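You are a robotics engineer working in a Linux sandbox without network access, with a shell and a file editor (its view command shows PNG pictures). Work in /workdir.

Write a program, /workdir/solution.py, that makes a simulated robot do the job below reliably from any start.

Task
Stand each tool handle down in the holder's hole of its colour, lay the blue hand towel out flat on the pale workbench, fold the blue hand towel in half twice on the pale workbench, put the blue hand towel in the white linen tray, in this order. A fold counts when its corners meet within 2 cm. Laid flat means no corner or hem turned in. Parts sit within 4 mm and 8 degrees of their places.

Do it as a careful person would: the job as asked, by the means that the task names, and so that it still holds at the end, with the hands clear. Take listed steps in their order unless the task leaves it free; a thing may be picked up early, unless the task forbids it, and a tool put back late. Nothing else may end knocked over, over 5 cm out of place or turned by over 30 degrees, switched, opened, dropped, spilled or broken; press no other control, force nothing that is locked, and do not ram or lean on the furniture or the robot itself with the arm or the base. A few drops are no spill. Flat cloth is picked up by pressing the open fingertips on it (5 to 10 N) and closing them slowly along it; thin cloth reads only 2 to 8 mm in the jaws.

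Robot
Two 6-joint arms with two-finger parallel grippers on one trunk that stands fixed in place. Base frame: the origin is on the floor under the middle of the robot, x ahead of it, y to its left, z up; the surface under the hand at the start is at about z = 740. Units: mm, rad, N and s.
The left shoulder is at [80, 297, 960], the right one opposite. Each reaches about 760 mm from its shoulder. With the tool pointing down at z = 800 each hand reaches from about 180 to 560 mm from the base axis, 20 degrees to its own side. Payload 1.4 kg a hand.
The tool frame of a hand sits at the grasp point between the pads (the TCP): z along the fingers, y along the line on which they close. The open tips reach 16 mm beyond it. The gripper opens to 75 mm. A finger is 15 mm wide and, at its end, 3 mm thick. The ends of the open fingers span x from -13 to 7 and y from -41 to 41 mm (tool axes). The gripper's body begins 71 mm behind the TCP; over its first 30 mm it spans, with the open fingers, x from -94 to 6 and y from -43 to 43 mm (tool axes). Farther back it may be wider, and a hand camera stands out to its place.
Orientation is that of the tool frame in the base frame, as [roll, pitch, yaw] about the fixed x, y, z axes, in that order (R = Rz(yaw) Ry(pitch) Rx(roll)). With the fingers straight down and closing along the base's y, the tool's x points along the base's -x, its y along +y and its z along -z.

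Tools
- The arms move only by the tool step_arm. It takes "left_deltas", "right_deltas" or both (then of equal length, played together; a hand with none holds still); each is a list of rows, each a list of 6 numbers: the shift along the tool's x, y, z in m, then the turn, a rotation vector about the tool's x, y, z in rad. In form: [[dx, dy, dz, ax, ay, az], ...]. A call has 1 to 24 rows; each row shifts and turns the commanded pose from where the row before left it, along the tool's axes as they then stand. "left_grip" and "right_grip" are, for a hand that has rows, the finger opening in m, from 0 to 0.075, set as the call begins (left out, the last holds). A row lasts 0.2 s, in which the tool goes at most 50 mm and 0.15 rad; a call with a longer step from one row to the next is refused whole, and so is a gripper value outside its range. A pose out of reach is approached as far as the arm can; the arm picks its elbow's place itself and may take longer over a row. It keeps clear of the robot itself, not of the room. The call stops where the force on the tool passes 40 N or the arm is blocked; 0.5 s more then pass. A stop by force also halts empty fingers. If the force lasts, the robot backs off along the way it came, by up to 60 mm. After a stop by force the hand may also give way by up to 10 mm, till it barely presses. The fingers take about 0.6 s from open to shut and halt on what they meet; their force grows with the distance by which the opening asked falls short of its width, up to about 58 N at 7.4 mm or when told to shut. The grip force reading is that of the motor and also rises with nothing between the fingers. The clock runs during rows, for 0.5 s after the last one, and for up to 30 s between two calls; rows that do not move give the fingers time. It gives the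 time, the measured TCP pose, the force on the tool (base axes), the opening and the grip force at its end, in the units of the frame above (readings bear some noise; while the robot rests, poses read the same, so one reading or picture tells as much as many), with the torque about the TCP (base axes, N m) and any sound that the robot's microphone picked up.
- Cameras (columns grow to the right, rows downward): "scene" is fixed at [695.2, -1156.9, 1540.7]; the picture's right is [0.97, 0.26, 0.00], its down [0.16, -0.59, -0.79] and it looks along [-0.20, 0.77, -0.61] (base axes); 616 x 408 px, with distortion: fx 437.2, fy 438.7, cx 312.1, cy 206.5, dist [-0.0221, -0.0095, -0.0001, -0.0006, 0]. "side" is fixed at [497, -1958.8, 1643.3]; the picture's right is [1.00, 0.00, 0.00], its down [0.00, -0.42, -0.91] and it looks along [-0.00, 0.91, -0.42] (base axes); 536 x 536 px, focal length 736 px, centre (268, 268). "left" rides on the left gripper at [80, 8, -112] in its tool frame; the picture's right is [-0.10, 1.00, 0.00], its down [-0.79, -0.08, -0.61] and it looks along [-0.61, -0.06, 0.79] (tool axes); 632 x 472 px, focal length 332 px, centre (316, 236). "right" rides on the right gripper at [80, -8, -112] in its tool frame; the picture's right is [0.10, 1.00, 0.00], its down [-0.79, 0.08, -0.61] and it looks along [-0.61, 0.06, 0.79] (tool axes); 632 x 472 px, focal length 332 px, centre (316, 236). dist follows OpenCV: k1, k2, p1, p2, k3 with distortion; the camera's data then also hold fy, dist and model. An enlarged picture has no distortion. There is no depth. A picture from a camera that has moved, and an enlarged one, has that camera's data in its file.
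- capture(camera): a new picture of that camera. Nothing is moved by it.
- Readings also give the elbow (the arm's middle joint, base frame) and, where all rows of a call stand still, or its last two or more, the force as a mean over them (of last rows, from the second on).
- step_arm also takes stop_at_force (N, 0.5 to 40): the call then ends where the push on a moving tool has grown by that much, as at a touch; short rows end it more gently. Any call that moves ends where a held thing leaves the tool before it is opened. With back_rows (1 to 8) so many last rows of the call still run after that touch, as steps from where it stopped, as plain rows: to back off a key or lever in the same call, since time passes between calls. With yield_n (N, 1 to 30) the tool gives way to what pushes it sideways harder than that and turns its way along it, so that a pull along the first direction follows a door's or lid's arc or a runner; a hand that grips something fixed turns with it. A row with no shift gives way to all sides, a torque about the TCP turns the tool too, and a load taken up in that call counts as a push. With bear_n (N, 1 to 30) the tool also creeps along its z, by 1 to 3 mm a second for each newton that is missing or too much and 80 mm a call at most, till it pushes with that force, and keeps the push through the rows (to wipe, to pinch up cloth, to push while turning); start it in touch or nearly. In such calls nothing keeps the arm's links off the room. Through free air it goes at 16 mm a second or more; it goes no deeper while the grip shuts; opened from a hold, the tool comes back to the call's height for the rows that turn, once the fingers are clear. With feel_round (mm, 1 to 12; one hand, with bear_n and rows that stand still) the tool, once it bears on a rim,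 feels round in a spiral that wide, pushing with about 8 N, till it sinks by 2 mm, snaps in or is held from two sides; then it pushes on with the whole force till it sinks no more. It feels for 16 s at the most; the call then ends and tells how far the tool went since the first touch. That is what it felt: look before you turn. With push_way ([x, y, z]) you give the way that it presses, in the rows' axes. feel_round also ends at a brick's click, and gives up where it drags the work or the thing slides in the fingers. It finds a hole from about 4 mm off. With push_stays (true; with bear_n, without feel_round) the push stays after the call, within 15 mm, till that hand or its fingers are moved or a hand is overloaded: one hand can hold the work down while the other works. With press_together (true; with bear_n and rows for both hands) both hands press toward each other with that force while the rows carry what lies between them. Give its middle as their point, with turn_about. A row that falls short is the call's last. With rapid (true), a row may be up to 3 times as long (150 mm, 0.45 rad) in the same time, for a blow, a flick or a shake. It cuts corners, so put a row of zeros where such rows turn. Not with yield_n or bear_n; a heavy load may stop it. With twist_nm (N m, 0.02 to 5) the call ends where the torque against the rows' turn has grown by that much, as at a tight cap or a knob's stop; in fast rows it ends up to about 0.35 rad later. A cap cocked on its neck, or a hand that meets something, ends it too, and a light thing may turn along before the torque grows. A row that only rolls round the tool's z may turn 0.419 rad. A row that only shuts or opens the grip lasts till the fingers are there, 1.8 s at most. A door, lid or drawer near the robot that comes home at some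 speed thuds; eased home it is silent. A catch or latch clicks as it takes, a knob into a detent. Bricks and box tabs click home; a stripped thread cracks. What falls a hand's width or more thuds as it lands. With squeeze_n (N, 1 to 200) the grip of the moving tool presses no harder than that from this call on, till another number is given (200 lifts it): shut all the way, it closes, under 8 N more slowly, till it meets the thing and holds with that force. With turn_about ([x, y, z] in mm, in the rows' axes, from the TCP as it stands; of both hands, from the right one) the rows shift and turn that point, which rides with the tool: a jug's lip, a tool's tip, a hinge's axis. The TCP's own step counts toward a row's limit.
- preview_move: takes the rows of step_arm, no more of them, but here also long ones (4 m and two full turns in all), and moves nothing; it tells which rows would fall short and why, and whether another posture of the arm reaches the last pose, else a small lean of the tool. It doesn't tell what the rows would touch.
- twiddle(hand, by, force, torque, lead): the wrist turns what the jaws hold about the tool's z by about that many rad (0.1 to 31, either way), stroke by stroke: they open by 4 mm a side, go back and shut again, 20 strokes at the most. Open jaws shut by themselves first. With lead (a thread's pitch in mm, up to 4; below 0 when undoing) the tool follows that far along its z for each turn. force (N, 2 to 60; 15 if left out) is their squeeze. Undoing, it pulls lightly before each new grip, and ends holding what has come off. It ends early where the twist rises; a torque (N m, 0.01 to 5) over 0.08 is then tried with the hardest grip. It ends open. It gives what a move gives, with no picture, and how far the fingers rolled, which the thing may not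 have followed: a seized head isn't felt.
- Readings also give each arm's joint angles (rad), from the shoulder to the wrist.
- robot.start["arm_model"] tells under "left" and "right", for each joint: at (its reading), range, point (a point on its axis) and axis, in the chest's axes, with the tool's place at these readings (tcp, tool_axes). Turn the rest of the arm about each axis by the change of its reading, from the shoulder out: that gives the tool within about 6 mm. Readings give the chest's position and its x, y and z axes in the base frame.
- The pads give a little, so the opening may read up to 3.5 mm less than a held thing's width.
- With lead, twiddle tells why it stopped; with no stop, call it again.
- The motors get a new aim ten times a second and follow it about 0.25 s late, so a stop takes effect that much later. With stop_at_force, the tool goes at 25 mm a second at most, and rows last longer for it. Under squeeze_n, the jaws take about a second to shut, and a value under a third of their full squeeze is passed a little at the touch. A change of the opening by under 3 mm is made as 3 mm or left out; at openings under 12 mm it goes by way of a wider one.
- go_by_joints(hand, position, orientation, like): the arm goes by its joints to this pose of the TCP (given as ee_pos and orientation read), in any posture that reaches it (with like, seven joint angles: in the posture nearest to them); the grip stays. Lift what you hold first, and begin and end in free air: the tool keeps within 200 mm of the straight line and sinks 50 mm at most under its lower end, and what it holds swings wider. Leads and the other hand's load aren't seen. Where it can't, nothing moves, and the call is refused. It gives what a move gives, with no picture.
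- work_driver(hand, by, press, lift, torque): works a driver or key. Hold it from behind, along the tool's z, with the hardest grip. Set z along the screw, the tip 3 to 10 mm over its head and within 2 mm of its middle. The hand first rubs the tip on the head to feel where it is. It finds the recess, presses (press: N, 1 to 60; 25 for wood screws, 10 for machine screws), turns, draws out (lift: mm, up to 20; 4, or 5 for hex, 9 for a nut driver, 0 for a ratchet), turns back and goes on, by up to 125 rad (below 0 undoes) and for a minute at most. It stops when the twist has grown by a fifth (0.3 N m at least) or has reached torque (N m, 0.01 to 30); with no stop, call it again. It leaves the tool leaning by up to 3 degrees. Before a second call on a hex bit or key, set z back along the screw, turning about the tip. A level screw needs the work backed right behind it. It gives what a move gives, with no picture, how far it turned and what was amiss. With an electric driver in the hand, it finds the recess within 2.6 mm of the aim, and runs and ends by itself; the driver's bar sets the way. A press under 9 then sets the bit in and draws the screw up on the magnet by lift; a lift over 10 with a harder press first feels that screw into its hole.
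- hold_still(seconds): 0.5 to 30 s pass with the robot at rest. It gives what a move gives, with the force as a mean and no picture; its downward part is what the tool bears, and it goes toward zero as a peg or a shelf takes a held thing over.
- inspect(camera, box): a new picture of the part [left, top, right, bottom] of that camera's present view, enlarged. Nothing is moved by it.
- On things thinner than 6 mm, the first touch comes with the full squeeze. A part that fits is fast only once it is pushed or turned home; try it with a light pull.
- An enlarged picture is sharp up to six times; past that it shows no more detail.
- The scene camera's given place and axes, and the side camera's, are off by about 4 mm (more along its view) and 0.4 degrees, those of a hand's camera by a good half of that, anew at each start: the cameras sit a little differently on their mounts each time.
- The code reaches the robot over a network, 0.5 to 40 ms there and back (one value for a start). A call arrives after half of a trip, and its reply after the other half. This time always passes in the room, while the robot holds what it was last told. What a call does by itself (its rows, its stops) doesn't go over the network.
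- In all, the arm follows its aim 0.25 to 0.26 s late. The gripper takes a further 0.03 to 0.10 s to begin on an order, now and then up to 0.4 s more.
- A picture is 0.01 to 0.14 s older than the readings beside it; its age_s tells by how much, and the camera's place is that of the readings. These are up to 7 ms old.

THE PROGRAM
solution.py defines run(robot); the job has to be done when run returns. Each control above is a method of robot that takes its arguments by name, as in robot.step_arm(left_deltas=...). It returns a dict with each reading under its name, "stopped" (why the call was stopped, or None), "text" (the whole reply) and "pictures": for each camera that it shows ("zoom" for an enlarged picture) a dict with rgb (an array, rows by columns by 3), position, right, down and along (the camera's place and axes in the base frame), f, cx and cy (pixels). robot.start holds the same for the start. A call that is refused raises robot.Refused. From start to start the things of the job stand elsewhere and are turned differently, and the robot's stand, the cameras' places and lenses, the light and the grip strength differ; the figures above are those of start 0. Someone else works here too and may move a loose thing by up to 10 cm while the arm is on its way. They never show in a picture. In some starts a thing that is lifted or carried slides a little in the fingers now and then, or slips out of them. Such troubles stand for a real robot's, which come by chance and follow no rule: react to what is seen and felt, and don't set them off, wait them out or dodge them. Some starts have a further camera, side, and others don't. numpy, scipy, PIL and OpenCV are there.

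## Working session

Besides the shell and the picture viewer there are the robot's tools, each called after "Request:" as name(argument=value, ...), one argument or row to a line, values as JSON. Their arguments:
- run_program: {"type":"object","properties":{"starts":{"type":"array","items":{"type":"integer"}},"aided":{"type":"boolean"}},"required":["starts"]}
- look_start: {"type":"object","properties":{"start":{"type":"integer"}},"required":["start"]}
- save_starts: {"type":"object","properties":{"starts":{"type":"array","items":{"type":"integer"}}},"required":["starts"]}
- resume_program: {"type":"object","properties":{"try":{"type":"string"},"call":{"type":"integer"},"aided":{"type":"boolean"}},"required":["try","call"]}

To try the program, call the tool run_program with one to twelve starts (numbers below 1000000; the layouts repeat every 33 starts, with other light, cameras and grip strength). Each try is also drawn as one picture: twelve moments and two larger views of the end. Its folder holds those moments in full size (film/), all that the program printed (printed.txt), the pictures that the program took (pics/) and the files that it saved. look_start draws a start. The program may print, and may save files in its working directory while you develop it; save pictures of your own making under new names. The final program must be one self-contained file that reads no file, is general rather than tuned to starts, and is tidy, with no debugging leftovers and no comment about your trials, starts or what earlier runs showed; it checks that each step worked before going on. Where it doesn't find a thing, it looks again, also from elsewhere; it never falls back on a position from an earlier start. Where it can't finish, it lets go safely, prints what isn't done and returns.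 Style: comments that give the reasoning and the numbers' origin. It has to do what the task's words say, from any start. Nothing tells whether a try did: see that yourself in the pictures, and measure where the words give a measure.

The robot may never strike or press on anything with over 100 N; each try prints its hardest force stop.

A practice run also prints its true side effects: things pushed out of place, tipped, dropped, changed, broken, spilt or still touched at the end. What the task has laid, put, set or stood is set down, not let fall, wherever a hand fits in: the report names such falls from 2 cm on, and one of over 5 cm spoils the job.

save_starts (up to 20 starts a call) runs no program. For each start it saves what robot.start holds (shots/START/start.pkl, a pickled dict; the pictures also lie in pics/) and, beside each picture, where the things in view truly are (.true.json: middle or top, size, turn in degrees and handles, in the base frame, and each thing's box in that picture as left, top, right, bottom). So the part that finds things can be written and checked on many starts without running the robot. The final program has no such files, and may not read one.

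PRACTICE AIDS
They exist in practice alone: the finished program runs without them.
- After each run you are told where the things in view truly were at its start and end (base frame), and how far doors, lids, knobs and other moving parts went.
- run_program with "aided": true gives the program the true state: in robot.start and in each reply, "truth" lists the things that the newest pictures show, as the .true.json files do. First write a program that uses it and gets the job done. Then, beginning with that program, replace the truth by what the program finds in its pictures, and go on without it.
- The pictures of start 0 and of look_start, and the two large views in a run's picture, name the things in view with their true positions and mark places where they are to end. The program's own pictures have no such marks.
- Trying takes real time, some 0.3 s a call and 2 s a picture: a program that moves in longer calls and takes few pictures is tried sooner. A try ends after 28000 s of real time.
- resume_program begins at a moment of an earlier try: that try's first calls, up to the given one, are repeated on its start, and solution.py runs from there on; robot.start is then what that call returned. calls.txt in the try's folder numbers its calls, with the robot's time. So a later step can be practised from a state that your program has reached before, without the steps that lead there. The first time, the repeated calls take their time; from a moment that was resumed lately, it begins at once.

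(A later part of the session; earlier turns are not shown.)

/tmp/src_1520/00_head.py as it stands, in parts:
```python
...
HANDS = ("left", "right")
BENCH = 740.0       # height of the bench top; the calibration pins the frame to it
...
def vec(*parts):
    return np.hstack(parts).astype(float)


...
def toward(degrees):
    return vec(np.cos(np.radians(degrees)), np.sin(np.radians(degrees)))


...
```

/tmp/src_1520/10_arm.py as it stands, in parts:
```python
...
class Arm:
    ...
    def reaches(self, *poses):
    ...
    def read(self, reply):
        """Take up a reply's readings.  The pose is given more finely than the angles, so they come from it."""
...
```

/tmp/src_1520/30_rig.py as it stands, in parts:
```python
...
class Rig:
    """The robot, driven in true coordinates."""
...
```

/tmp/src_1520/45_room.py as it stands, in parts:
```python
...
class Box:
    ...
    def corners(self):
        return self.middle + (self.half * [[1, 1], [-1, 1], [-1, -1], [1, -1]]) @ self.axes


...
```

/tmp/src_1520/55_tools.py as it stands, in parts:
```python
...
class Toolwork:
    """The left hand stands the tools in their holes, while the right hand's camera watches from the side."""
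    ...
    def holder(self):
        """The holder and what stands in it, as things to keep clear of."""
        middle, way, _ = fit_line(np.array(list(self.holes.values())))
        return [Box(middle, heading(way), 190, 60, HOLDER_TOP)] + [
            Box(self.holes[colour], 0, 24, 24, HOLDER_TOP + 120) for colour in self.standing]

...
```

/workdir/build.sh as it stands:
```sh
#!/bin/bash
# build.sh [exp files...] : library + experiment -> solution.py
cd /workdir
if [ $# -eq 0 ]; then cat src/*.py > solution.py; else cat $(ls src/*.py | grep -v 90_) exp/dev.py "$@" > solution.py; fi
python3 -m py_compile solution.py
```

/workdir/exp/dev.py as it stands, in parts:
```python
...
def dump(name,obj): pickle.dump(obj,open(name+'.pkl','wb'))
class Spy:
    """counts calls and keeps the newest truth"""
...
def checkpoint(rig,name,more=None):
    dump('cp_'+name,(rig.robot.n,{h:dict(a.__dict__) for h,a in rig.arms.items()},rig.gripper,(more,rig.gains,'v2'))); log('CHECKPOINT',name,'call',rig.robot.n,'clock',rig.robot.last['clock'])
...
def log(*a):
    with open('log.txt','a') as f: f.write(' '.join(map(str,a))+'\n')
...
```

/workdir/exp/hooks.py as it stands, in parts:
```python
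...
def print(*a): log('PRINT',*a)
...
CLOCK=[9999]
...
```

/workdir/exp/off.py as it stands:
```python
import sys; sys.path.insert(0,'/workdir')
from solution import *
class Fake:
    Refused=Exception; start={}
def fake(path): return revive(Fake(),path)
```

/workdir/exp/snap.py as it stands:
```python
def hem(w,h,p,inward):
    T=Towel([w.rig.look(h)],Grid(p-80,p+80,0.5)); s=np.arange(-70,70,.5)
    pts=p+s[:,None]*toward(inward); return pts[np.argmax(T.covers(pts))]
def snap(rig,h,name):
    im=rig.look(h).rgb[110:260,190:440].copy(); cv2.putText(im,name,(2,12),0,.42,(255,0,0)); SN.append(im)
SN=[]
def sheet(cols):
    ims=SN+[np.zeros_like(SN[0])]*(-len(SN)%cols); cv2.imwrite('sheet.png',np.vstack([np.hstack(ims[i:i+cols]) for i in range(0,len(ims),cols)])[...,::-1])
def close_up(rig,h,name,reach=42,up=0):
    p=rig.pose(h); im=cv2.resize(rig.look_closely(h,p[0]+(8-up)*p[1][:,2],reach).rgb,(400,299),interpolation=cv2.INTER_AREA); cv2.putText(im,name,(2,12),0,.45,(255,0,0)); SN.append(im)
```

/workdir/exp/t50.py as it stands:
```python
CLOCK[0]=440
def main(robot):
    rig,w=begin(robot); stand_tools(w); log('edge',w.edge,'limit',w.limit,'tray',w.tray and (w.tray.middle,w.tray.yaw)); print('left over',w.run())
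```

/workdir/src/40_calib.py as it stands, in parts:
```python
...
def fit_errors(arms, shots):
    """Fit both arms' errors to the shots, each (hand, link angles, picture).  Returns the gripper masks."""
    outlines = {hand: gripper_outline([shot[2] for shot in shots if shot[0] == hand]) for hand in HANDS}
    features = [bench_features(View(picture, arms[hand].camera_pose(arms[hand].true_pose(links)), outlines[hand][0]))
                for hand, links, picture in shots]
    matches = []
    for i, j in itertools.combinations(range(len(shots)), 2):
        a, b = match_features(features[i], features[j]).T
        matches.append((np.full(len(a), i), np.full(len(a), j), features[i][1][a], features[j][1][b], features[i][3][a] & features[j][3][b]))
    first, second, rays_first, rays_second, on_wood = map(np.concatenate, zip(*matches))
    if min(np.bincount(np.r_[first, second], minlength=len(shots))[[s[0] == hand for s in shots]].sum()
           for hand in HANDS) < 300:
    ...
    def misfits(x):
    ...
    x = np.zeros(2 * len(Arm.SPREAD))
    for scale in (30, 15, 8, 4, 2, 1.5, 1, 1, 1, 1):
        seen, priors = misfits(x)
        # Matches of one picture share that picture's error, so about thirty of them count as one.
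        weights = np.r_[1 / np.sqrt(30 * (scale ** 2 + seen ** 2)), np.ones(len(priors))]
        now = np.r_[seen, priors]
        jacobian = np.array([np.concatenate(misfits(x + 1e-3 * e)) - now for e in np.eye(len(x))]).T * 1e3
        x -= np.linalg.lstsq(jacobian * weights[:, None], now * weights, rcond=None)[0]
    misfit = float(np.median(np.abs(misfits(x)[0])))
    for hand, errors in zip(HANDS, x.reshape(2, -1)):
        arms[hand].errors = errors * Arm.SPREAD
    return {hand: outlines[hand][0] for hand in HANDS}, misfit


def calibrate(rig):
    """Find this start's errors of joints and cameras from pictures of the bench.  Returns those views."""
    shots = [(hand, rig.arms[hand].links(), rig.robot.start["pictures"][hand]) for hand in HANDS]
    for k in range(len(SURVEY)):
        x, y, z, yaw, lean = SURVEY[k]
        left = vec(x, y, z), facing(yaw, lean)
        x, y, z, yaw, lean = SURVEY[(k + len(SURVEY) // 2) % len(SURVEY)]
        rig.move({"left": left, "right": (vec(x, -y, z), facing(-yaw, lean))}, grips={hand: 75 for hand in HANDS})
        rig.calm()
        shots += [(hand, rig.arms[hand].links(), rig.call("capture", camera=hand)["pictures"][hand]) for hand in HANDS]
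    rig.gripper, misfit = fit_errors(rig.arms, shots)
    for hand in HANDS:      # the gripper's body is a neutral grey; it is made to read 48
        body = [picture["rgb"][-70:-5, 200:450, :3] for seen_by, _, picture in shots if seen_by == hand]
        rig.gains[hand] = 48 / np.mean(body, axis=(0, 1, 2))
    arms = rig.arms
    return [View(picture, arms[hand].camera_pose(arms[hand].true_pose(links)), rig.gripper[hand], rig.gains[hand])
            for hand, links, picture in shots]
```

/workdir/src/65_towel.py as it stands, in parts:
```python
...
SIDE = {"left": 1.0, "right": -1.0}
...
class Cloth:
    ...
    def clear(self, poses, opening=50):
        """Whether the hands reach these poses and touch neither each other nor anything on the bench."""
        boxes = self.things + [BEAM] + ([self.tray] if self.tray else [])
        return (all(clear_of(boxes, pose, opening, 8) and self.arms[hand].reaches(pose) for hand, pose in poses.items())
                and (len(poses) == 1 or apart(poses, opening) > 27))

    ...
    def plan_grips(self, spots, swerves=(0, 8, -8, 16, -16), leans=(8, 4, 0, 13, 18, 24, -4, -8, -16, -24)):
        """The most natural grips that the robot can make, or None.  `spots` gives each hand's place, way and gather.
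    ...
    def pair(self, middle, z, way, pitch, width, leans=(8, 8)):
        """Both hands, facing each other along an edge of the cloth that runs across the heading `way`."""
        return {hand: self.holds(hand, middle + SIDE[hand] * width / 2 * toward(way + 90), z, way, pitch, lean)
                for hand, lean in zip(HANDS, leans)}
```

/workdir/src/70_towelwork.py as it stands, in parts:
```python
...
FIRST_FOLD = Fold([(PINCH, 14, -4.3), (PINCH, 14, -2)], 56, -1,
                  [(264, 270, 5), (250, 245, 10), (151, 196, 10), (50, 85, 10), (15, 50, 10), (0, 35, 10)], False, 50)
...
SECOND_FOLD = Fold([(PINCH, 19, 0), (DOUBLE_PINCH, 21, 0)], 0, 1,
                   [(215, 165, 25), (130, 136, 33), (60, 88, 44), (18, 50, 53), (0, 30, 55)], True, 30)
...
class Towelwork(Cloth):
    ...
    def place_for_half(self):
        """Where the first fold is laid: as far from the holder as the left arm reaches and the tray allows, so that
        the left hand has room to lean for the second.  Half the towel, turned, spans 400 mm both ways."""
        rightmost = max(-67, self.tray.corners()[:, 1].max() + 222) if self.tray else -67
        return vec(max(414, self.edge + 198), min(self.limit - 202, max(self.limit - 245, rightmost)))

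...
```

```bash
cd /workdir; cat src/55_tools.py src/45_room.py
```

```text
# ---------------------------------------------------------------- standing the tools in the holder

# A lying tool is taken with the fingers leaning toward its butt.  It then stands upright when they lean by
# 90 degrees less that, which keeps the camera over the rest.  More lean, or a hold farther from the butt,
# would bring the fingers' slanting backs onto the rest's second rail.
PICK_LEAN, HOLD_AT = 28.0, 60.0
BITE = 10.5                     # the TCP over the tool's axis: the fingertips then reach 8 mm under it
HOLE_DEPTH = 36.0
OVER_TOOLS = HOLDER_TOP + 150   # the TCP passes over standing tools at this height
LOOKOUTS = [(340, 300, -90, -20), (470, 300, -90, -5), (300, 400, 0, 0), (500, 380, 0, 30), (520, 160, 0, 30),
            (330, 130, 0, 0), (250, 300, 0, -10), (450, 0, -20, 25)]      # x, y, yaw, lean


class Toolwork:
    """The left hand stands the tools in their holes, while the right hand's camera watches from the side."""

    def __init__(self, rig, views):
        self.rig, self.arm = rig, rig.arms["left"]
        self.views = list(views)        # the newest last
        self.holes = {}
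        self.notches = {}               # where each tool lay on the rest
        self.standing = set()

    def look(self):
        self.views.append(self.rig.look("left"))
        return self.views[-1]

    def go(self, *poses, **options):
        """Move the left hand; being stopped on the way, as by a tool slipping out, fails the step."""
        trouble = self.rig.move({"left": list(poses)}, **options)
        if trouble:
            raise Failed(trouble)

    def rise(self):
        point, rotation = self.arm.pose
        with contextlib.suppress(Failed):
            self.go(self.arm.eased((vec(point[:2], max(point[2], OVER_TOOLS)), rotation)))

    def look_round(self):
        for x, y, yaw, lean in LOOKOUTS:
            self.go(self.arm.eased((vec(x, y, OVER_TOOLS + 15), facing(yaw, lean))), grips={"left": 75})
            yield self.look()

    # The holder

    def find_holes(self, views):
        """Each hole is where the views agree.  Filled or hidden holes keep their place in the row."""
        found = {colour: [] for colour in COLOURS}
        for view in views:
            for colour in set(COLOURS) - self.standing:
                found[colour] += [ring for ring in [find_ring(view, colour)] if ring is not None]
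        found = {colour: np.median(rings, axis=0) for colour, rings in found.items() if rings}
        if self.holes and found:
            old, new = np.array([self.holes[colour] for colour in found]), np.array(list(found.values()))
            spin = turn([0, 0, np.arctan2(cross(old - old[0], new - new[0]).sum(), ((old - old[0]) * (new - new[0])).sum())])
            found = {colour: new.mean(axis=0) + spin[:2, :2] @ (hole - old.mean(axis=0)) for colour, hole in self.holes.items()}
        if len(found) == len(COLOURS) and abs(np.ptp(self.along_row(found)) - 4 * HOLE_PITCH) < 8:
            self.holes = found
            return True
        return False

    @staticmethod
    def along_row(holes):
        points = np.array(list(holes.values()))
        return points @ fit_line(points)[1]

    def holder(self):
        """The holder and what stands in it, as things to keep clear of."""
        middle, way, _ = fit_line(np.array(list(self.holes.values())))
        return [Box(middle, heading(way), 190, 60, HOLDER_TOP)] + [
            Box(self.holes[colour], 0, 24, 24, HOLDER_TOP + 120) for colour in self.standing]

    def watch(self):
        """From here the right camera looks along the row at 25 degrees, so that no tool hides another."""
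        place = self.holder()[0].middle - 450 * toward(65)
        self.rig.move({"right": (vec(place, 960), facing(65, 40))})

    # Picking a tool up

    def glimpses(self, colour):
        """Where a tool may lie: by the pictures at hand, newest first, and then by new ones."""
        for view in itertools.chain(self.views[:-22:-1], self.look_round()):
            yield from handles(view, colour)[:1]

    def find_tool(self, colour):
        """Bring the camera over the tool and return its butt and neck."""
        tried = []
        for handle in self.glimpses(colour):
            if any(norm(handle.middle - middle) < 25 for middle in tried):
                continue
            tried.append(handle.middle)
            for _ in range(3):
                middle, yaw = handle.middle, heading(handle.way)
                poses = [(middle + vec(20 * toward(way), height), facing(way, lean)) for height in (58, 100, 190)
                         for way in sorted((yaw, yaw + 180), key=lambda way: abs(wrap(way + 60))) for lean in (-PICK_LEAN, -10, 10)]
                poses = [pose for pose in poses if self.arm.reaches(pose) and clear_of(self.holder() + [BEAM], pose, 75, 8)]
                if not poses:
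                    break
                self.go_over(poses[0], 75)
                near = [seen for seen in handles(self.look(), colour) if norm(seen.middle - middle) < 130]
                if not near:
                    break
                handle = near[0]
                if handle.whole:
                    return self.fix_height(colour, handle)[::self.right_way(colour, handle)]
            self.rise()
        raise Failed("it is nowhere to be seen")

    def right_way(self, colour, handle):
        """1 if the views of this handle agree on which end is its butt, -1 if they say it is the other.
        In the gripper's shadow the ferrule is hard to make out, so earlier views have their say."""
        vote = handle.sure
        for view in self.views[-2:-22:-1]:
            if abs(vote) > 0.3:
                break
            vote += sum(other.sure * (other.way @ handle.way) for other in handles(view, colour)
                        if other.whole and norm(other.middle - handle.middle) < 15)
        return 1 if vote >= 0 else -1

    def fix_height(self, colour, handle):
        """A handle that seems as long as it is lies as high as on the rest; any other takes a second view."""
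        if abs(handle.length - HANDLE_LENGTH) < 2.5:
            return handle.ends
        point, rotation = self.arm.pose
        aside = 45 * rotation[:, 1] * np.sign((point[:2] - self.holder()[0].middle) @ rotation[:2, 1])
        self.go((point + aside + 30 * UP, rotation))
        ends = handle.eye + (handle.ends - handle.eye) * HANDLE_LENGTH / handle.length
        for other in handles(self.look(), colour)[:1]:
            if other.whole and norm(other.ends[0] - handle.ends[0]) < 25:
                ends = (ends + [meeting((handle.eye, other.eye), pair) for pair in zip(handle.ends, other.ends)]) / 2
        ends[:, 2] = np.maximum(ends[:, 2], BENCH + HANDLE_RADIUS)
        return ends

    def go_over(self, pose, opening):
        """Go to a pose the straight way if that is clear of the holder and its tools, else over them."""
        now = self.arm.pose
        if all(clear_of(self.holder(), between(now, pose, share), opening, 6) for share in np.linspace(0.1, 0.9, 9)):
            self.go(pose, grips={"left": opening})
        else:
            above = [self.arm.eased((vec(point[:2], OVER_TOOLS), rotation)) for point, rotation in (now, pose)]
            self.go(*above, pose, grips={"left": opening})

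    def grasp(self, ends, lean, flip=0):
        """The pose that holds a lying tool; flipped, the camera is on the side of its tip."""
        way = unit(ends[1] - ends[0])
        rotation = facing(heading(way) + flip, lean + np.degrees(np.arcsin(way[2])) * (-1 if flip else 1))
        return ends[0] + HOLD_AT * way + (BITE if lean < 0 else BITE - 2) * UP, rotation

    def take(self, pose):
        self.go_over(raised(pose, 25), 26)
        self.rig.settle({"left": raised(pose, 25)}, 2.5)
        self.go(pose, speed=50)
        self.rig.settle({"left": pose})
        self.rig.still(["left"], 4, grips={"left": 0})
        if not 8 < self.arm.opening < 16:
            raise Failed(f"the fingers closed to {self.arm.opening:.0f} mm")

    def pick_up(self, colour):
        """Take the tool so that it can be stood upright.  Returns its butt in the tool frame."""
        for _ in range(2):
            ends = self.find_tool(colour)
            self.notches.setdefault(colour, ends)
            boxes = self.holder() + [BEAM]
            pose = self.grasp(ends, -PICK_LEAN)
            if self.arm.reaches(pose) and clear_of(boxes, pose, 26):
                self.take(pose)
                point, rotation = self.arm.pose
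                return rotation.T @ (ends[0] - point) * [1, 0, 1]       # the fingers centre it
            # A tool that has fallen awkwardly goes back into its notch first.
            for lean, flip in itertools.product((0, 15, -15), (0, 180)):
                pose, back = self.grasp(ends, lean, flip), self.grasp(self.notches[colour], lean, flip)
                if self.arm.reaches(pose, back) and clear_of(boxes, pose, 26, 0):
                    self.take(pose)
                    self.go(raised(pose, 70), speed=100)
                    self.go(raised(back, 60), raised(back, 15))
                    self.rig.settle({"left": raised(back, 15)})
                    self.go(back, speed=50)
                    self.rig.still(["left"], 3, grips={"left": 26})
                    self.go(raised(back, 50))
                    self.look()
                    break
            else:
                break
        raise Failed("it lies where the hand can't take it")

    # Putting it into its hole

    def sight(self, colour, butt):
        """Compare the held handle with its ring in both hand cameras.  Each tells how far they are apart across
        its view, whatever the error in its own pose.  Returns the hole, the butt and the handle's slant."""
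        hole = self.holes[colour]
        # Faint first guesses from the arm's readings stand in for a view that fails.
        ways, holes, offsets, slants = list(0.1 * np.eye(2)), list(0.1 * hole), list(0.1 * (butt[:2] - hole)), [0, 0]
        feet = []
        for view in (self.look(), self.rig.look_closely("right", vec(hole, HOLDER_TOP + 20), 55)):
            ring = find_ring(view, colour, hole)
            seen = None if ring is None else upright_handle(view, colour, ring, HOLDER_TOP + 8)
            if seen is not None:
                for column, value in zip((ways, holes, offsets, slants, feet), (seen[0], seen[0] @ ring) + seen[1:]):
                    column.append(value)
        if not feet:
            return None
        hole, offset, slant = np.linalg.lstsq(ways, np.column_stack([holes, offsets, slants]), rcond=None)[0].T
        return hole, vec(hole + offset, feet[0]), slant

    def insert(self, colour, held):
        """Stand the held tool in its hole; `held` is its butt in the tool frame."""
        rig, rotation = self.rig, facing(0, 90 - PICK_LEAN)

        def butt():
            return self.arm.pose[0] + self.arm.pose[1] @ held

        def over(place, height):
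            return vec(place, HOLDER_TOP + height) - rotation @ held, rotation

        hole = self.holes[colour]
        midway = vec(hole[0] - 150, (hole[1] + self.arm.pose[0][1]) / 2, 890), facing(-60, 0)
        self.go(raised(self.arm.pose, 35), midway, over(hole - (60, 0), 45), over(hole, 32))
        for attempt in range(10):
            self.go(over(hole, 18), speed=60)
            seen = self.sight(colour, butt())
            if seen is None:
                # The holder may have been moved: look at it from farther back, and come again.
                self.go(over(hole - (90, 0), 50))
                if self.arm.opening < 8 or not self.find_holes([self.look()]):
                    raise Failed("the tool or its hole is out of sight")
                hole = self.holes[colour]
                self.go(over(hole - (60, 0), 45), over(hole, 32))
                continue
            hole, foot, slant = seen
            held = self.arm.pose[1].T @ (foot - self.arm.pose[0])
            if norm(slant) > 0.08 and attempt < 6:      # it has turned in the fingers by more than the hole allows
                rotation = turn(np.arctan(vec(slant[1], -slant[0], 0))) @ rotation
                continue
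            # The wrist is soft: a butt that lands on the rim slides away from the robot, so aim a little short.
            aim = hole - ((1.2, 2.5, 0.0)[attempt % 3], 0)
            self.go(over(aim, 6), speed=50)
            rig.settle({"left": over(aim, 6)}, 1.0)
            self.go(over(aim, -9), speed=30)
            if butt()[2] < HOLDER_TOP - 4:
                break
        else:
            raise Failed("it would not go into its hole")
        # Go down till the camera is just over the lying tools; the tool slides the last few millimetres.
        room = hand_points(over(hole, 0), 13)[:, 2].min() - (ON_REST + HANDLE_RADIUS + 6)
        self.go(over(hole, -np.clip(room, 12, HOLE_DEPTH - 3)), speed=45)
        rig.still(["left"], 3, grips={"left": 24})
        point = self.arm.pose[0]
        self.go(*[(point + shift, rotation) for shift in ((0, 0, 14), (-30, 0, 28), (-70, 0, 55))])

    def stands(self, colour):
        """Seen by the right camera: the handle comes straight up out of its hole."""
        hole = self.holes[colour]
        view = self.rig.look_closely("right", vec(hole, HOLDER_TOP + 20), 55)
        seen = upright_handle(view, colour, hole, HOLDER_TOP + 8)
        return seen is not None and abs(seen[1]) < 10 and abs(seen[2]) < 0.14 and seen[3] < HOLDER_TOP + 13

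    def let_go(self, colour):
        """After a failed step: a tool still in the hand is laid back into its notch, and the hand goes up."""
        with contextlib.suppress(Failed):
            self.go(self.arm.eased(raised(self.arm.pose, 45)))
        if 8 < self.arm.opening < 16 and colour in self.notches:
            back = self.grasp(self.notches[colour], -PICK_LEAN)
            with contextlib.suppress(Failed):
                self.go((vec(back[0][:2], 890), facing(-60, 0)), raised(back, 30), raised(back, 2))
            self.rig.still(["left"], 3, grips={"left": 26})
        self.rise()
        self.views.clear()

    def run(self):
        """Returns the colours of the tools that don't stand in their holes."""
        if not (self.find_holes(self.views) or self.find_holes(self.look_round())):
            return list(COLOURS)
        self.watch()
        # From the far end of the row, so that the right camera's view of the next hole stays free.
        for colour in sorted(COLOURS, key=lambda colour: -self.holes[colour][1]):
            for _ in range(4):
                try:
                    self.insert(colour, self.pick_up(colour))
                except Failed as failure:
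                    print(f"the {colour} tool: {failure}")
                    self.let_go(colour)
                if self.stands(colour):
                    self.standing.add(colour)
                    break
        self.rise()
        return [colour for colour in COLOURS if not self.stands(colour)]


# ---------------------------------------------------------------- keeping clear of things

class Box:
    """A thing standing on the bench: its middle, the heading of its length, its size and the height of its top."""

    def __init__(self, middle, yaw, length, width, top):
        self.middle, self.yaw, self.half, self.top = vec(middle)[:2], yaw, vec(length, width) / 2, top
        self.axes = np.array([toward(yaw), toward(yaw + 90)])

    def distance(self, points):
        """In plan; negative inside."""
        return (np.abs((np.asarray(points)[..., :2] - self.middle) @ self.axes.T) - self.half).max(axis=-1)

    def corners(self):
        return self.middle + (self.half * [[1, 1], [-1, 1], [-1, -1], [1, -1]]) @ self.axes


BEAM = Box((0, 0), 90, 900, 300, 885)       # the robot's own shoulder beam


def hand_points(pose, opening):
    """Points on the skin of a gripper.  A finger is a wedge, upright on the camera's side and slanting on the other."""
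    finger = opening / 2
    # Slices across the tool's z: z, x from, x to, half the width.
    slices = np.array([(TIP, -10, 6, finger + 3), (-10, -35, 6, finger + 12), (-45, -94, 6, max(finger + 25, 43)),
                       (-100, -94, 6, 45), (-170, -80, -10, 35)])
    points = [vec(x0 + (x1 - x0) * u, half * v, z)
              for a, b in itertools.pairwise(slices) for z, x0, x1, half in np.linspace(a, b, 4)
              for u in np.linspace(0, 1, 5) for v in (-1, 0, 1)]
    camera = [vec(103 + dx, y, -130 + dz) for dx, dz in ((16, 0), (-16, 0), (0, 16), (0, -16)) for y in (-20, 20)]
    return pose[0] + np.array(points + camera) @ pose[1].T


def clear_of(boxes, pose, opening, margin=2.0):
    points = hand_points(pose, opening)
    return not any(np.any((box.distance(points) < margin) & (points[:, 2] < box.top + margin)) for box in boxes)


def apart(poses, opening):
    """The gap between the two grippers."""
    left, right = (hand_points(poses[hand], opening) for hand in HANDS)
    return np.linalg.norm(left[:, None] - right, axis=2).min()
```

```bash
cd /workdir; python3 - <<'E'
import re
p='src/40_calib.py'; s=open(p).read()
s=s.replace("    misfit = float(np.median(np.abs(misfits(x)[0])))\n","").replace("for hand in HANDS}, misfit\n","for hand in HANDS}\n").replace("rig.gripper, misfit = fit_errors","rig.gripper = fit_errors")
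open(p,'w').write(s)
E
grep -n "misfit" src/40_calib.py; sed -n 62,75p src/40_calib.py
./build.sh exp/snap.py exp/hooks.py exp/t50.py
cat > /tmp/chk.py <<'E'
exec(open('/workdir/exp/off.py').read())
import builtins,glob,os,time
P=builtins.print
os.chdir('/tmp')
for run in ['127_start496','127_start497','127_start499','127_start502','128_start504','128_start505','128_start508','128_start531','128_start534']:
    rig,w=fake(run+'/cp_02')
    w.y=w.limit-60-147
    w.allowed=lambda poses: True
    m=w.place_for_half()
    f=FIRST_FOLD
    # first fold's landing reach
    end=m+f.sign*(15-448/2/2)*toward(f.way)
    ok=[]
    for short,z,pitch in f.laying:
        pp=w.pair(end+f.sign*short*toward(f.way),BENCH+z,f.way,f.sign*pitch,269,(8,8))
        ok.append(int(all(w.arms[h].reaches(pp[h]) for h in HANDS))+2*int(w.clear(pp,5)))
    # half lies about m, its length across 56
    lying=f.way-90
    across=toward(lying+90)
    res=[]
    for dy in (0,-10,10):
        mm=m+(0,dy)
        spots={h:(mm+SIDE[h]*(113-ins)*across,lying,g) for h,(g,ins,_) in zip(HANDS,SECOND_FOLD.holds)}
        g=w.plan_grips(spots,swerves=(0,),leans=(0,4,8,13,18))
        res.append(g and [x.lean for x in g.values()])
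    f=SECOND_FOLD; end=vec(435,w.y-12)+(15-147/2)*toward(0); ok2=[]
    for short,z,pitch in f.laying:
        pp=w.pair(end+short*toward(0),BENCH+z,0,pitch,190,(13,8))
        ok2.append(int(all(w.arms[h].reaches(pp[h]) for h in HANDS))+2*int(w.clear(pp,5)))
    P(run,'edge',round(w.edge),'limit',round(w.limit),'tray',w.tray and w.tray.corners()[:,1].max().round(),'m',m.round(),ok,res,ok2)
E
python3 /tmp/chk.py
```

```text
96:    def misfits(x):
116:        seen, priors = misfits(x)
120:        jacobian = np.array([np.concatenate(misfits(x + 1e-3 * e)) - now for e in np.eye(len(x))]).T * 1e3


def match_features(a, b):
    """Index pairs of features that look alike and agree on one warp of the plan."""
    likeness = a[2] @ b[2].T
    for axis in range(2):       # 6 degrees and 25 mm of error shift a feature by less than this
        likeness[np.abs(a[0][:, axis, None] - b[0][:, axis]) > 80] = 0
    rows, best = np.arange(len(likeness)), likeness.argmax(axis=1)
    first = likeness[rows, best]
    likeness[rows, best] = 0
    clear = (1 - first < 0.65 * (1 - likeness.max(axis=1))) & (first > 0.7)
    pairs = np.column_stack([rows[clear], best[clear]])
    if len(pairs) < 15:
        return pairs[:0]
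127_start496 edge 182 limit 188 tray -382.0 m [414. -57.] [3, 3, 3, 3, 3, 3] [[18, 13], [18, 13], [18, 13]] [1, 1, 1, 1, 1]
127_start497 edge 171 limit 135 tray -311.0 m [414. -67.] [3, 3, 3, 3, 3, 3] [[18, 13], [18, 13], [18, 13]] [1, 1, 1, 1, 1]
127_start499 edge 176 limit 187 tray -351.0 m [414. -58.] [3, 3, 3, 3, 3, 3] [[18, 13], [18, 13], [18, 13]] [1, 1, 1, 1, 1]
127_start502 edge 183 limit 237 tray -233.0 m [414.  -8.] [3, 3, 3, 3, 3, 3] [[18, 13], [18, 13], [18, 13]] [1, 1, 1, 1, 1]
128_start504 edge 228 limit 135 tray -355.0 m [426. -67.] [3, 3, 3, 3, 3, 3] [[13, 18], [18, 13], None] [1, 1, 1, 1, 1]
128_start505 edge 172 limit 181 tray -398.0 m [414. -64.] [3, 3, 3, 3, 3, 3] [[18, 13], [18, 13], [18, 13]] [1, 1, 1, 1, 1]
128_start508 edge 172 limit 188 tray -252.0 m [414. -30.] [3, 3, 3, 3, 3, 3] [[18, 13], [18, 13], [18, 13]] [1, 1, 1, 1, 1]
128_start531 edge 178 limit 177 tray -270.0 m [414. -48.] [3, 3, 3, 3, 3, 3] [[18, 13], [18, 13], [18, 13]] [1, 1, 1, 1, 1]
128_start534 edge 186 limit 184 tray -399.0 m [414. -61.] [3, 3, 3, 3, 3, 3] [[18, 13], [18, 13], [18, 13]] [1, 1, 1, 1, 1]
```

```bash
cd /workdir; cat > exp/full.py <<'E'
CLOCK[0]=680
def main(robot):
    rig=Rig(Spy(robot)); views=calibrate(rig); checkpoint(rig,'cal'); dump('views_cal',[w.__dict__ for w in views])
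    tools=Toolwork(rig,views); log('tools left',tools.run(),rig.robot.n,rig.clock)
    w=Towelwork(rig,views,tools.holder()); log('edge',w.edge,'limit',w.limit); print('left over',w.run(),rig.clock)
E
./build.sh exp/snap.py exp/hooks.py exp/full.py; cp -r src /tmp/src_1710
```

```text
(no output)
```

Request:
run_program(
  starts=[600,601,603,610,618],
  aided=true,
)

```text
start 600: the program ran to its end; ended at 490 s after 405 calls; force stops 0; side effects: none; picture: runs/129_start600/film.png
truly, at the start (base frame, mm): clay tool holder middle [512.0, 290.0, 771.0], turned -90.0 degrees; red round brush middle [252.0, 295.0, 767.0], turned 135.0 degrees; blue flat brush middle [297.0, 296.0, 767.0], turned 135.0 degrees; green loop tool middle [342.0, 293.0, 767.0], turned 134.0 degrees; yellow ball tool middle [387.0, 295.0, 767.0], turned 139.0 degrees; black paddle tool middle [432.0, 294.0, 767.0], turned 137.0 degrees; blue hand towel middle [371.0, -108.0, 757.0], its own corners [[438.0, -85.0, 741.0], [466.0, -171.0, 789.0], [339.0, -223.0, 741.0], [176.0, -31.0, 734.0]], 35% lying open; pale workbench top [532.0, -100.0, 740.0], turned -90.0 degrees; kit tray top [437.0, -537.0, 744.0], turned -97.0 degrees; tool rest middle [342.0, 324.0, 757.0], turned -90.0 degrees; tool board middle [387.0, 290.0, 744.0], turned -90.0 degrees
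truly, at the end (base frame, mm): clay tool holder middle [512.0, 290.0, 771.0], turned -90.0 degrees; red round brush middle [512.0, 326.0, 833.0], turned -9.0 degrees; blue flat brush middle [512.0, 218.0, 832.0], turned 0.0 degrees; green loop tool middle [512.0, 362.0, 835.0], turned 4.0 degrees; yellow ball tool middle [512.0, 254.0, 833.0], turned -1.0 degrees; black paddle tool middle [512.0, 290.0, 834.0], turned 0.0 degrees; blue hand towel middle [434.0, -524.0, 751.0], its own corners [[320.0, -584.0, 745.0], [324.0, -588.0, 747.0], [312.0, -583.0, 746.0], [335.0, -545.0, 745.0]], 25% lying open; pale workbench top [532.0, -100.0, 740.0], turned -90.0 degrees; kit tray top [437.0, -537.0, 744.0], turned -97.0 degrees; tool rest middle [338.0, 323.0, 757.0], turned -90.0 degrees; tool board middle [387.0, 290.0, 744.0], turned -90.0 degrees; white linen tray middle [437.0, -537.0, 755.0], turned -97.0 degrees; teal t-shirt middle [736.0, -518.0, 770.0], its own corners (two of the hem, then the upper outer ends) [[806.0, -556.0, 741.0], [757.0, -484.0, 747.0], [770.0, -438.0, 741.0], [765.0, -619.0, 741.0]], the middle of its top edge [652.0, -475.0, 742.0], 18% lying open

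start 601: the program ran to its end; ended at 608 s after 516 calls; force stops 0; side effects: none; picture: runs/129_start601/film.png
truly, at the start (base frame, mm): clay tool holder middle [512.0, 340.0, 771.0], turned -90.0 degrees; red round brush middle [252.0, 345.0, 767.0], turned 135.0 degrees; blue flat brush middle [297.0, 346.0, 767.0], turned 135.0 degrees; green loop tool middle [342.0, 343.0, 767.0], turned 134.0 degrees; yellow ball tool middle [387.0, 345.0, 767.0], turned 139.0 degrees; black paddle tool middle [432.0, 344.0, 767.0], turned 137.0 degrees; blue hand towel middle [371.0, -58.0, 757.0], its own corners [[438.0, -35.0, 741.0], [466.0, -121.0, 789.0], [339.0, -173.0, 741.0], [176.0, 19.0, 734.0]], 35% lying open; pale workbench top [532.0, -50.0, 740.0], turned -90.0 degrees; kit tray top [376.0, -347.0, 744.0], turned -90.0 degrees; tool rest middle [342.0, 374.0, 757.0], turned -90.0 degrees; tool board middle [387.0, 340.0, 744.0], turned -90.0 degrees; white linen tray middle [376.0, -347.0, 755.0], turned -90.0 degrees
truly, at the end (base frame, mm): clay tool holder middle [512.0, 340.0, 771.0], turned -90.0 degrees; red round brush middle [512.0, 376.0, 833.0], turned 0.0 degrees; blue flat brush middle [513.0, 268.0, 832.0], turned -3.0 degrees; green loop tool middle [512.0, 412.0, 835.0], turned -1.0 degrees; yellow ball tool middle [512.0, 305.0, 833.0], turned 3.0 degrees; black paddle tool middle [512.0, 340.0, 834.0], turned 0.0 degrees; blue hand towel middle [438.0, -272.0, 764.0], its own corners [[451.0, -90.0, 741.0], [489.0, -158.0, 741.0], [287.0, -395.0, 753.0], [457.0, -337.0, 773.0]], 24% lying open; pale workbench top [532.0, -50.0, 740.0], turned -90.0 degrees; kit tray top [376.0, -347.0, 744.0], turned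 -90.0 degrees; tool board middle [387.0, 340.0, 744.0], turned -90.0 degrees; tool rest middle [335.0, 374.0, 757.0], turned -90.0 degrees; white linen tray middle [376.0, -347.0, 755.0], turned -90.0 degrees

start 603: the program ran to its end; ended at 606 s after 480 calls; force stops 0; side effects: none; picture: runs/129_start603/film.png
truly, at the start (base frame, mm): clay tool holder middle [562.0, 240.0, 771.0], turned -90.0 degrees; red round brush middle [302.0, 245.0, 767.0], turned 135.0 degrees; blue flat brush middle [347.0, 246.0, 767.0], turned 135.0 degrees; green loop tool middle [392.0, 243.0, 767.0], turned 134.0 degrees; yellow ball tool middle [437.0, 245.0, 767.0], turned 139.0 degrees; black paddle tool middle [482.0, 244.0, 767.0], turned 137.0 degrees; blue hand towel middle [421.0, -159.0, 757.0], its own corners [[488.0, -135.0, 741.0], [516.0, -221.0, 789.0], [389.0, -273.0, 741.0], [226.0, -81.0, 734.0]], 35% lying open; pale workbench top [582.0, -150.0, 740.0], turned -90.0 degrees; kit tray top [426.0, -484.0, 744.0], turned -83.0 degrees; tool rest middle [392.0, 274.0, 757.0], turned -90.0 degrees; tool board middle [437.0, 240.0, 744.0], turned -90.0 degrees
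truly, at the end (base frame, mm): clay tool holder middle [562.0, 240.0, 771.0], turned -90.0 degrees; red round brush middle [562.0, 276.0, 833.0], turned 0.0 degrees; blue flat brush middle [563.0, 168.0, 832.0], turned -2.0 degrees; green loop tool middle [563.0, 312.0, 835.0], turned 5.0 degrees; yellow ball tool middle [562.0, 204.0, 833.0], turned 1.0 degrees; black paddle tool middle [563.0, 240.0, 834.0], turned 0.0 degrees; blue hand towel middle [532.0, -383.0, 759.0], its own corners [[659.0, -210.0, 758.0], [651.0, -227.0, 773.0], [367.0, -549.0, 746.0], [522.0, -548.0, 753.0]], 34% lying open; pale workbench top [582.0, -150.0, 740.0], turned -90.0 degrees; kit tray top [426.0, -484.0, 744.0], turned -83.0 degrees; tool board middle [437.0, 240.0, 744.0], turned -90.0 degrees; tool rest middle [387.0, 274.0, 757.0], turned -90.0 degrees; white linen tray middle [426.0, -484.0, 755.0], turned -83.0 degrees

start 610: the program ran to its end; ended at 624 s after 498 calls; force stops 0; side effects: none; picture: runs/129_start610/film.png
truly, at the start (base frame, mm): clay tool holder middle [512.0, 290.0, 771.0], turned -90.0 degrees; red round brush middle [252.0, 295.0, 767.0], turned 135.0 degrees; blue flat brush middle [297.0, 296.0, 767.0], turned 135.0 degrees; green loop tool middle [342.0, 293.0, 767.0], turned 134.0 degrees; yellow ball tool middle [387.0, 295.0, 767.0], turned 139.0 degrees; black paddle tool middle [432.0, 294.0, 767.0], turned 137.0 degrees; blue hand towel middle [371.0, -108.0, 757.0], its own corners [[438.0, -85.0, 741.0], [466.0, -171.0, 789.0], [339.0, -223.0, 741.0], [176.0, -31.0, 734.0]], 35% lying open; pale workbench top [532.0, -100.0, 740.0], turned -90.0 degrees; kit tray top [398.0, -540.0, 744.0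], turned -97.0 degrees; tool rest middle [342.0, 324.0, 757.0], turned -90.0 degrees; tool board middle [387.0, 290.0, 744.0], turned -90.0 degrees
truly, at the end (base frame, mm): clay tool holder middle [512.0, 290.0, 771.0], turned -90.0 degrees; red round brush middle [513.0, 326.0, 833.0], turned 0.0 degrees; blue flat brush middle [512.0, 218.0, 832.0], turned -33.0 degrees; green loop tool middle [513.0, 363.0, 835.0], turned 9.0 degrees; yellow ball tool middle [512.0, 254.0, 833.0], turned 0.0 degrees; black paddle tool middle [512.0, 290.0, 834.0], turned 0.0 degrees; blue hand towel middle [427.0, -2.0, 751.0], its own corners [[402.0, -27.0, 741.0], [577.0, -67.0, 741.0], [312.0, -117.0, 742.0], [357.0, -125.0, 751.0]], 32% lying open; pale workbench top [532.0, -100.0, 740.0], turned -90.0 degrees; kit tray top [398.0, -540.0, 744.0], turned -97.0 degrees; tool board middle [387.0, 290.0, 744.0], turned -90.0 degrees; tool rest middle [334.0, 324.0, 757.0], turned -90.0 degrees

start 618: the program ran to its end; ended at 680 s after 544 calls; force stops 0; side effects: none; picture: runs/129_start618/film.png
truly, at the start (base frame, mm): clay tool holder middle [512.0, 240.0, 771.0], turned -90.0 degrees; red round brush middle [252.0, 245.0, 767.0], turned 135.0 degrees; blue flat brush middle [297.0, 246.0, 767.0], turned 135.0 degrees; green loop tool middle [342.0, 243.0, 767.0], turned 134.0 degrees; yellow ball tool middle [387.0, 245.0, 767.0], turned 139.0 degrees; black paddle tool middle [432.0, 244.0, 767.0], turned 137.0 degrees; blue hand towel middle [371.0, -158.0, 757.0], its own corners [[438.0, -135.0, 741.0], [466.0, -221.0, 789.0], [339.0, -272.0, 741.0], [176.0, -81.0, 734.0]], 35% lying open; pale workbench top [532.0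, -150.0, 740.0], turned -90.0 degrees; kit tray top [400.0, -523.0, 744.0], turned -95.0 degrees; tool rest middle [342.0, 274.0, 757.0], turned -90.0 degrees; tool board middle [387.0, 240.0, 744.0], turned -90.0 degrees
truly, at the end (base frame, mm): clay tool holder middle [512.0, 240.0, 771.0], turned -90.0 degrees; red round brush middle [512.0, 276.0, 833.0], turned 5.0 degrees; blue flat brush middle [512.0, 168.0, 832.0], turned 0.0 degrees; green loop tool middle [513.0, 312.0, 835.0], turned 0.0 degrees; yellow ball tool middle [512.0, 205.0, 833.0], turned 0.0 degrees; black paddle tool middle [512.0, 240.0, 834.0], turned 1.0 degrees; blue hand towel middle [499.0, -425.0, 759.0], its own corners [[638.0, -252.0, 742.0], [652.0, -306.0, 765.0], [300.0, -557.0, 749.0], [463.0, -531.0, 745.0]], 33% lying open; pale workbench top [532.0, -150.0, 740.0], turned -90.0 degrees; kit tray top [400.0, -523.0, 744.0], turned -95.0 degrees; tool board middle [387.0, 240.0, 744.0], turned -90.0 degrees; tool rest middle [341.0, 274.0, 757.0], turned -90.0 degrees; white linen tray middle [400.0, -523.0, 755.0], turned -95.0 degrees
```

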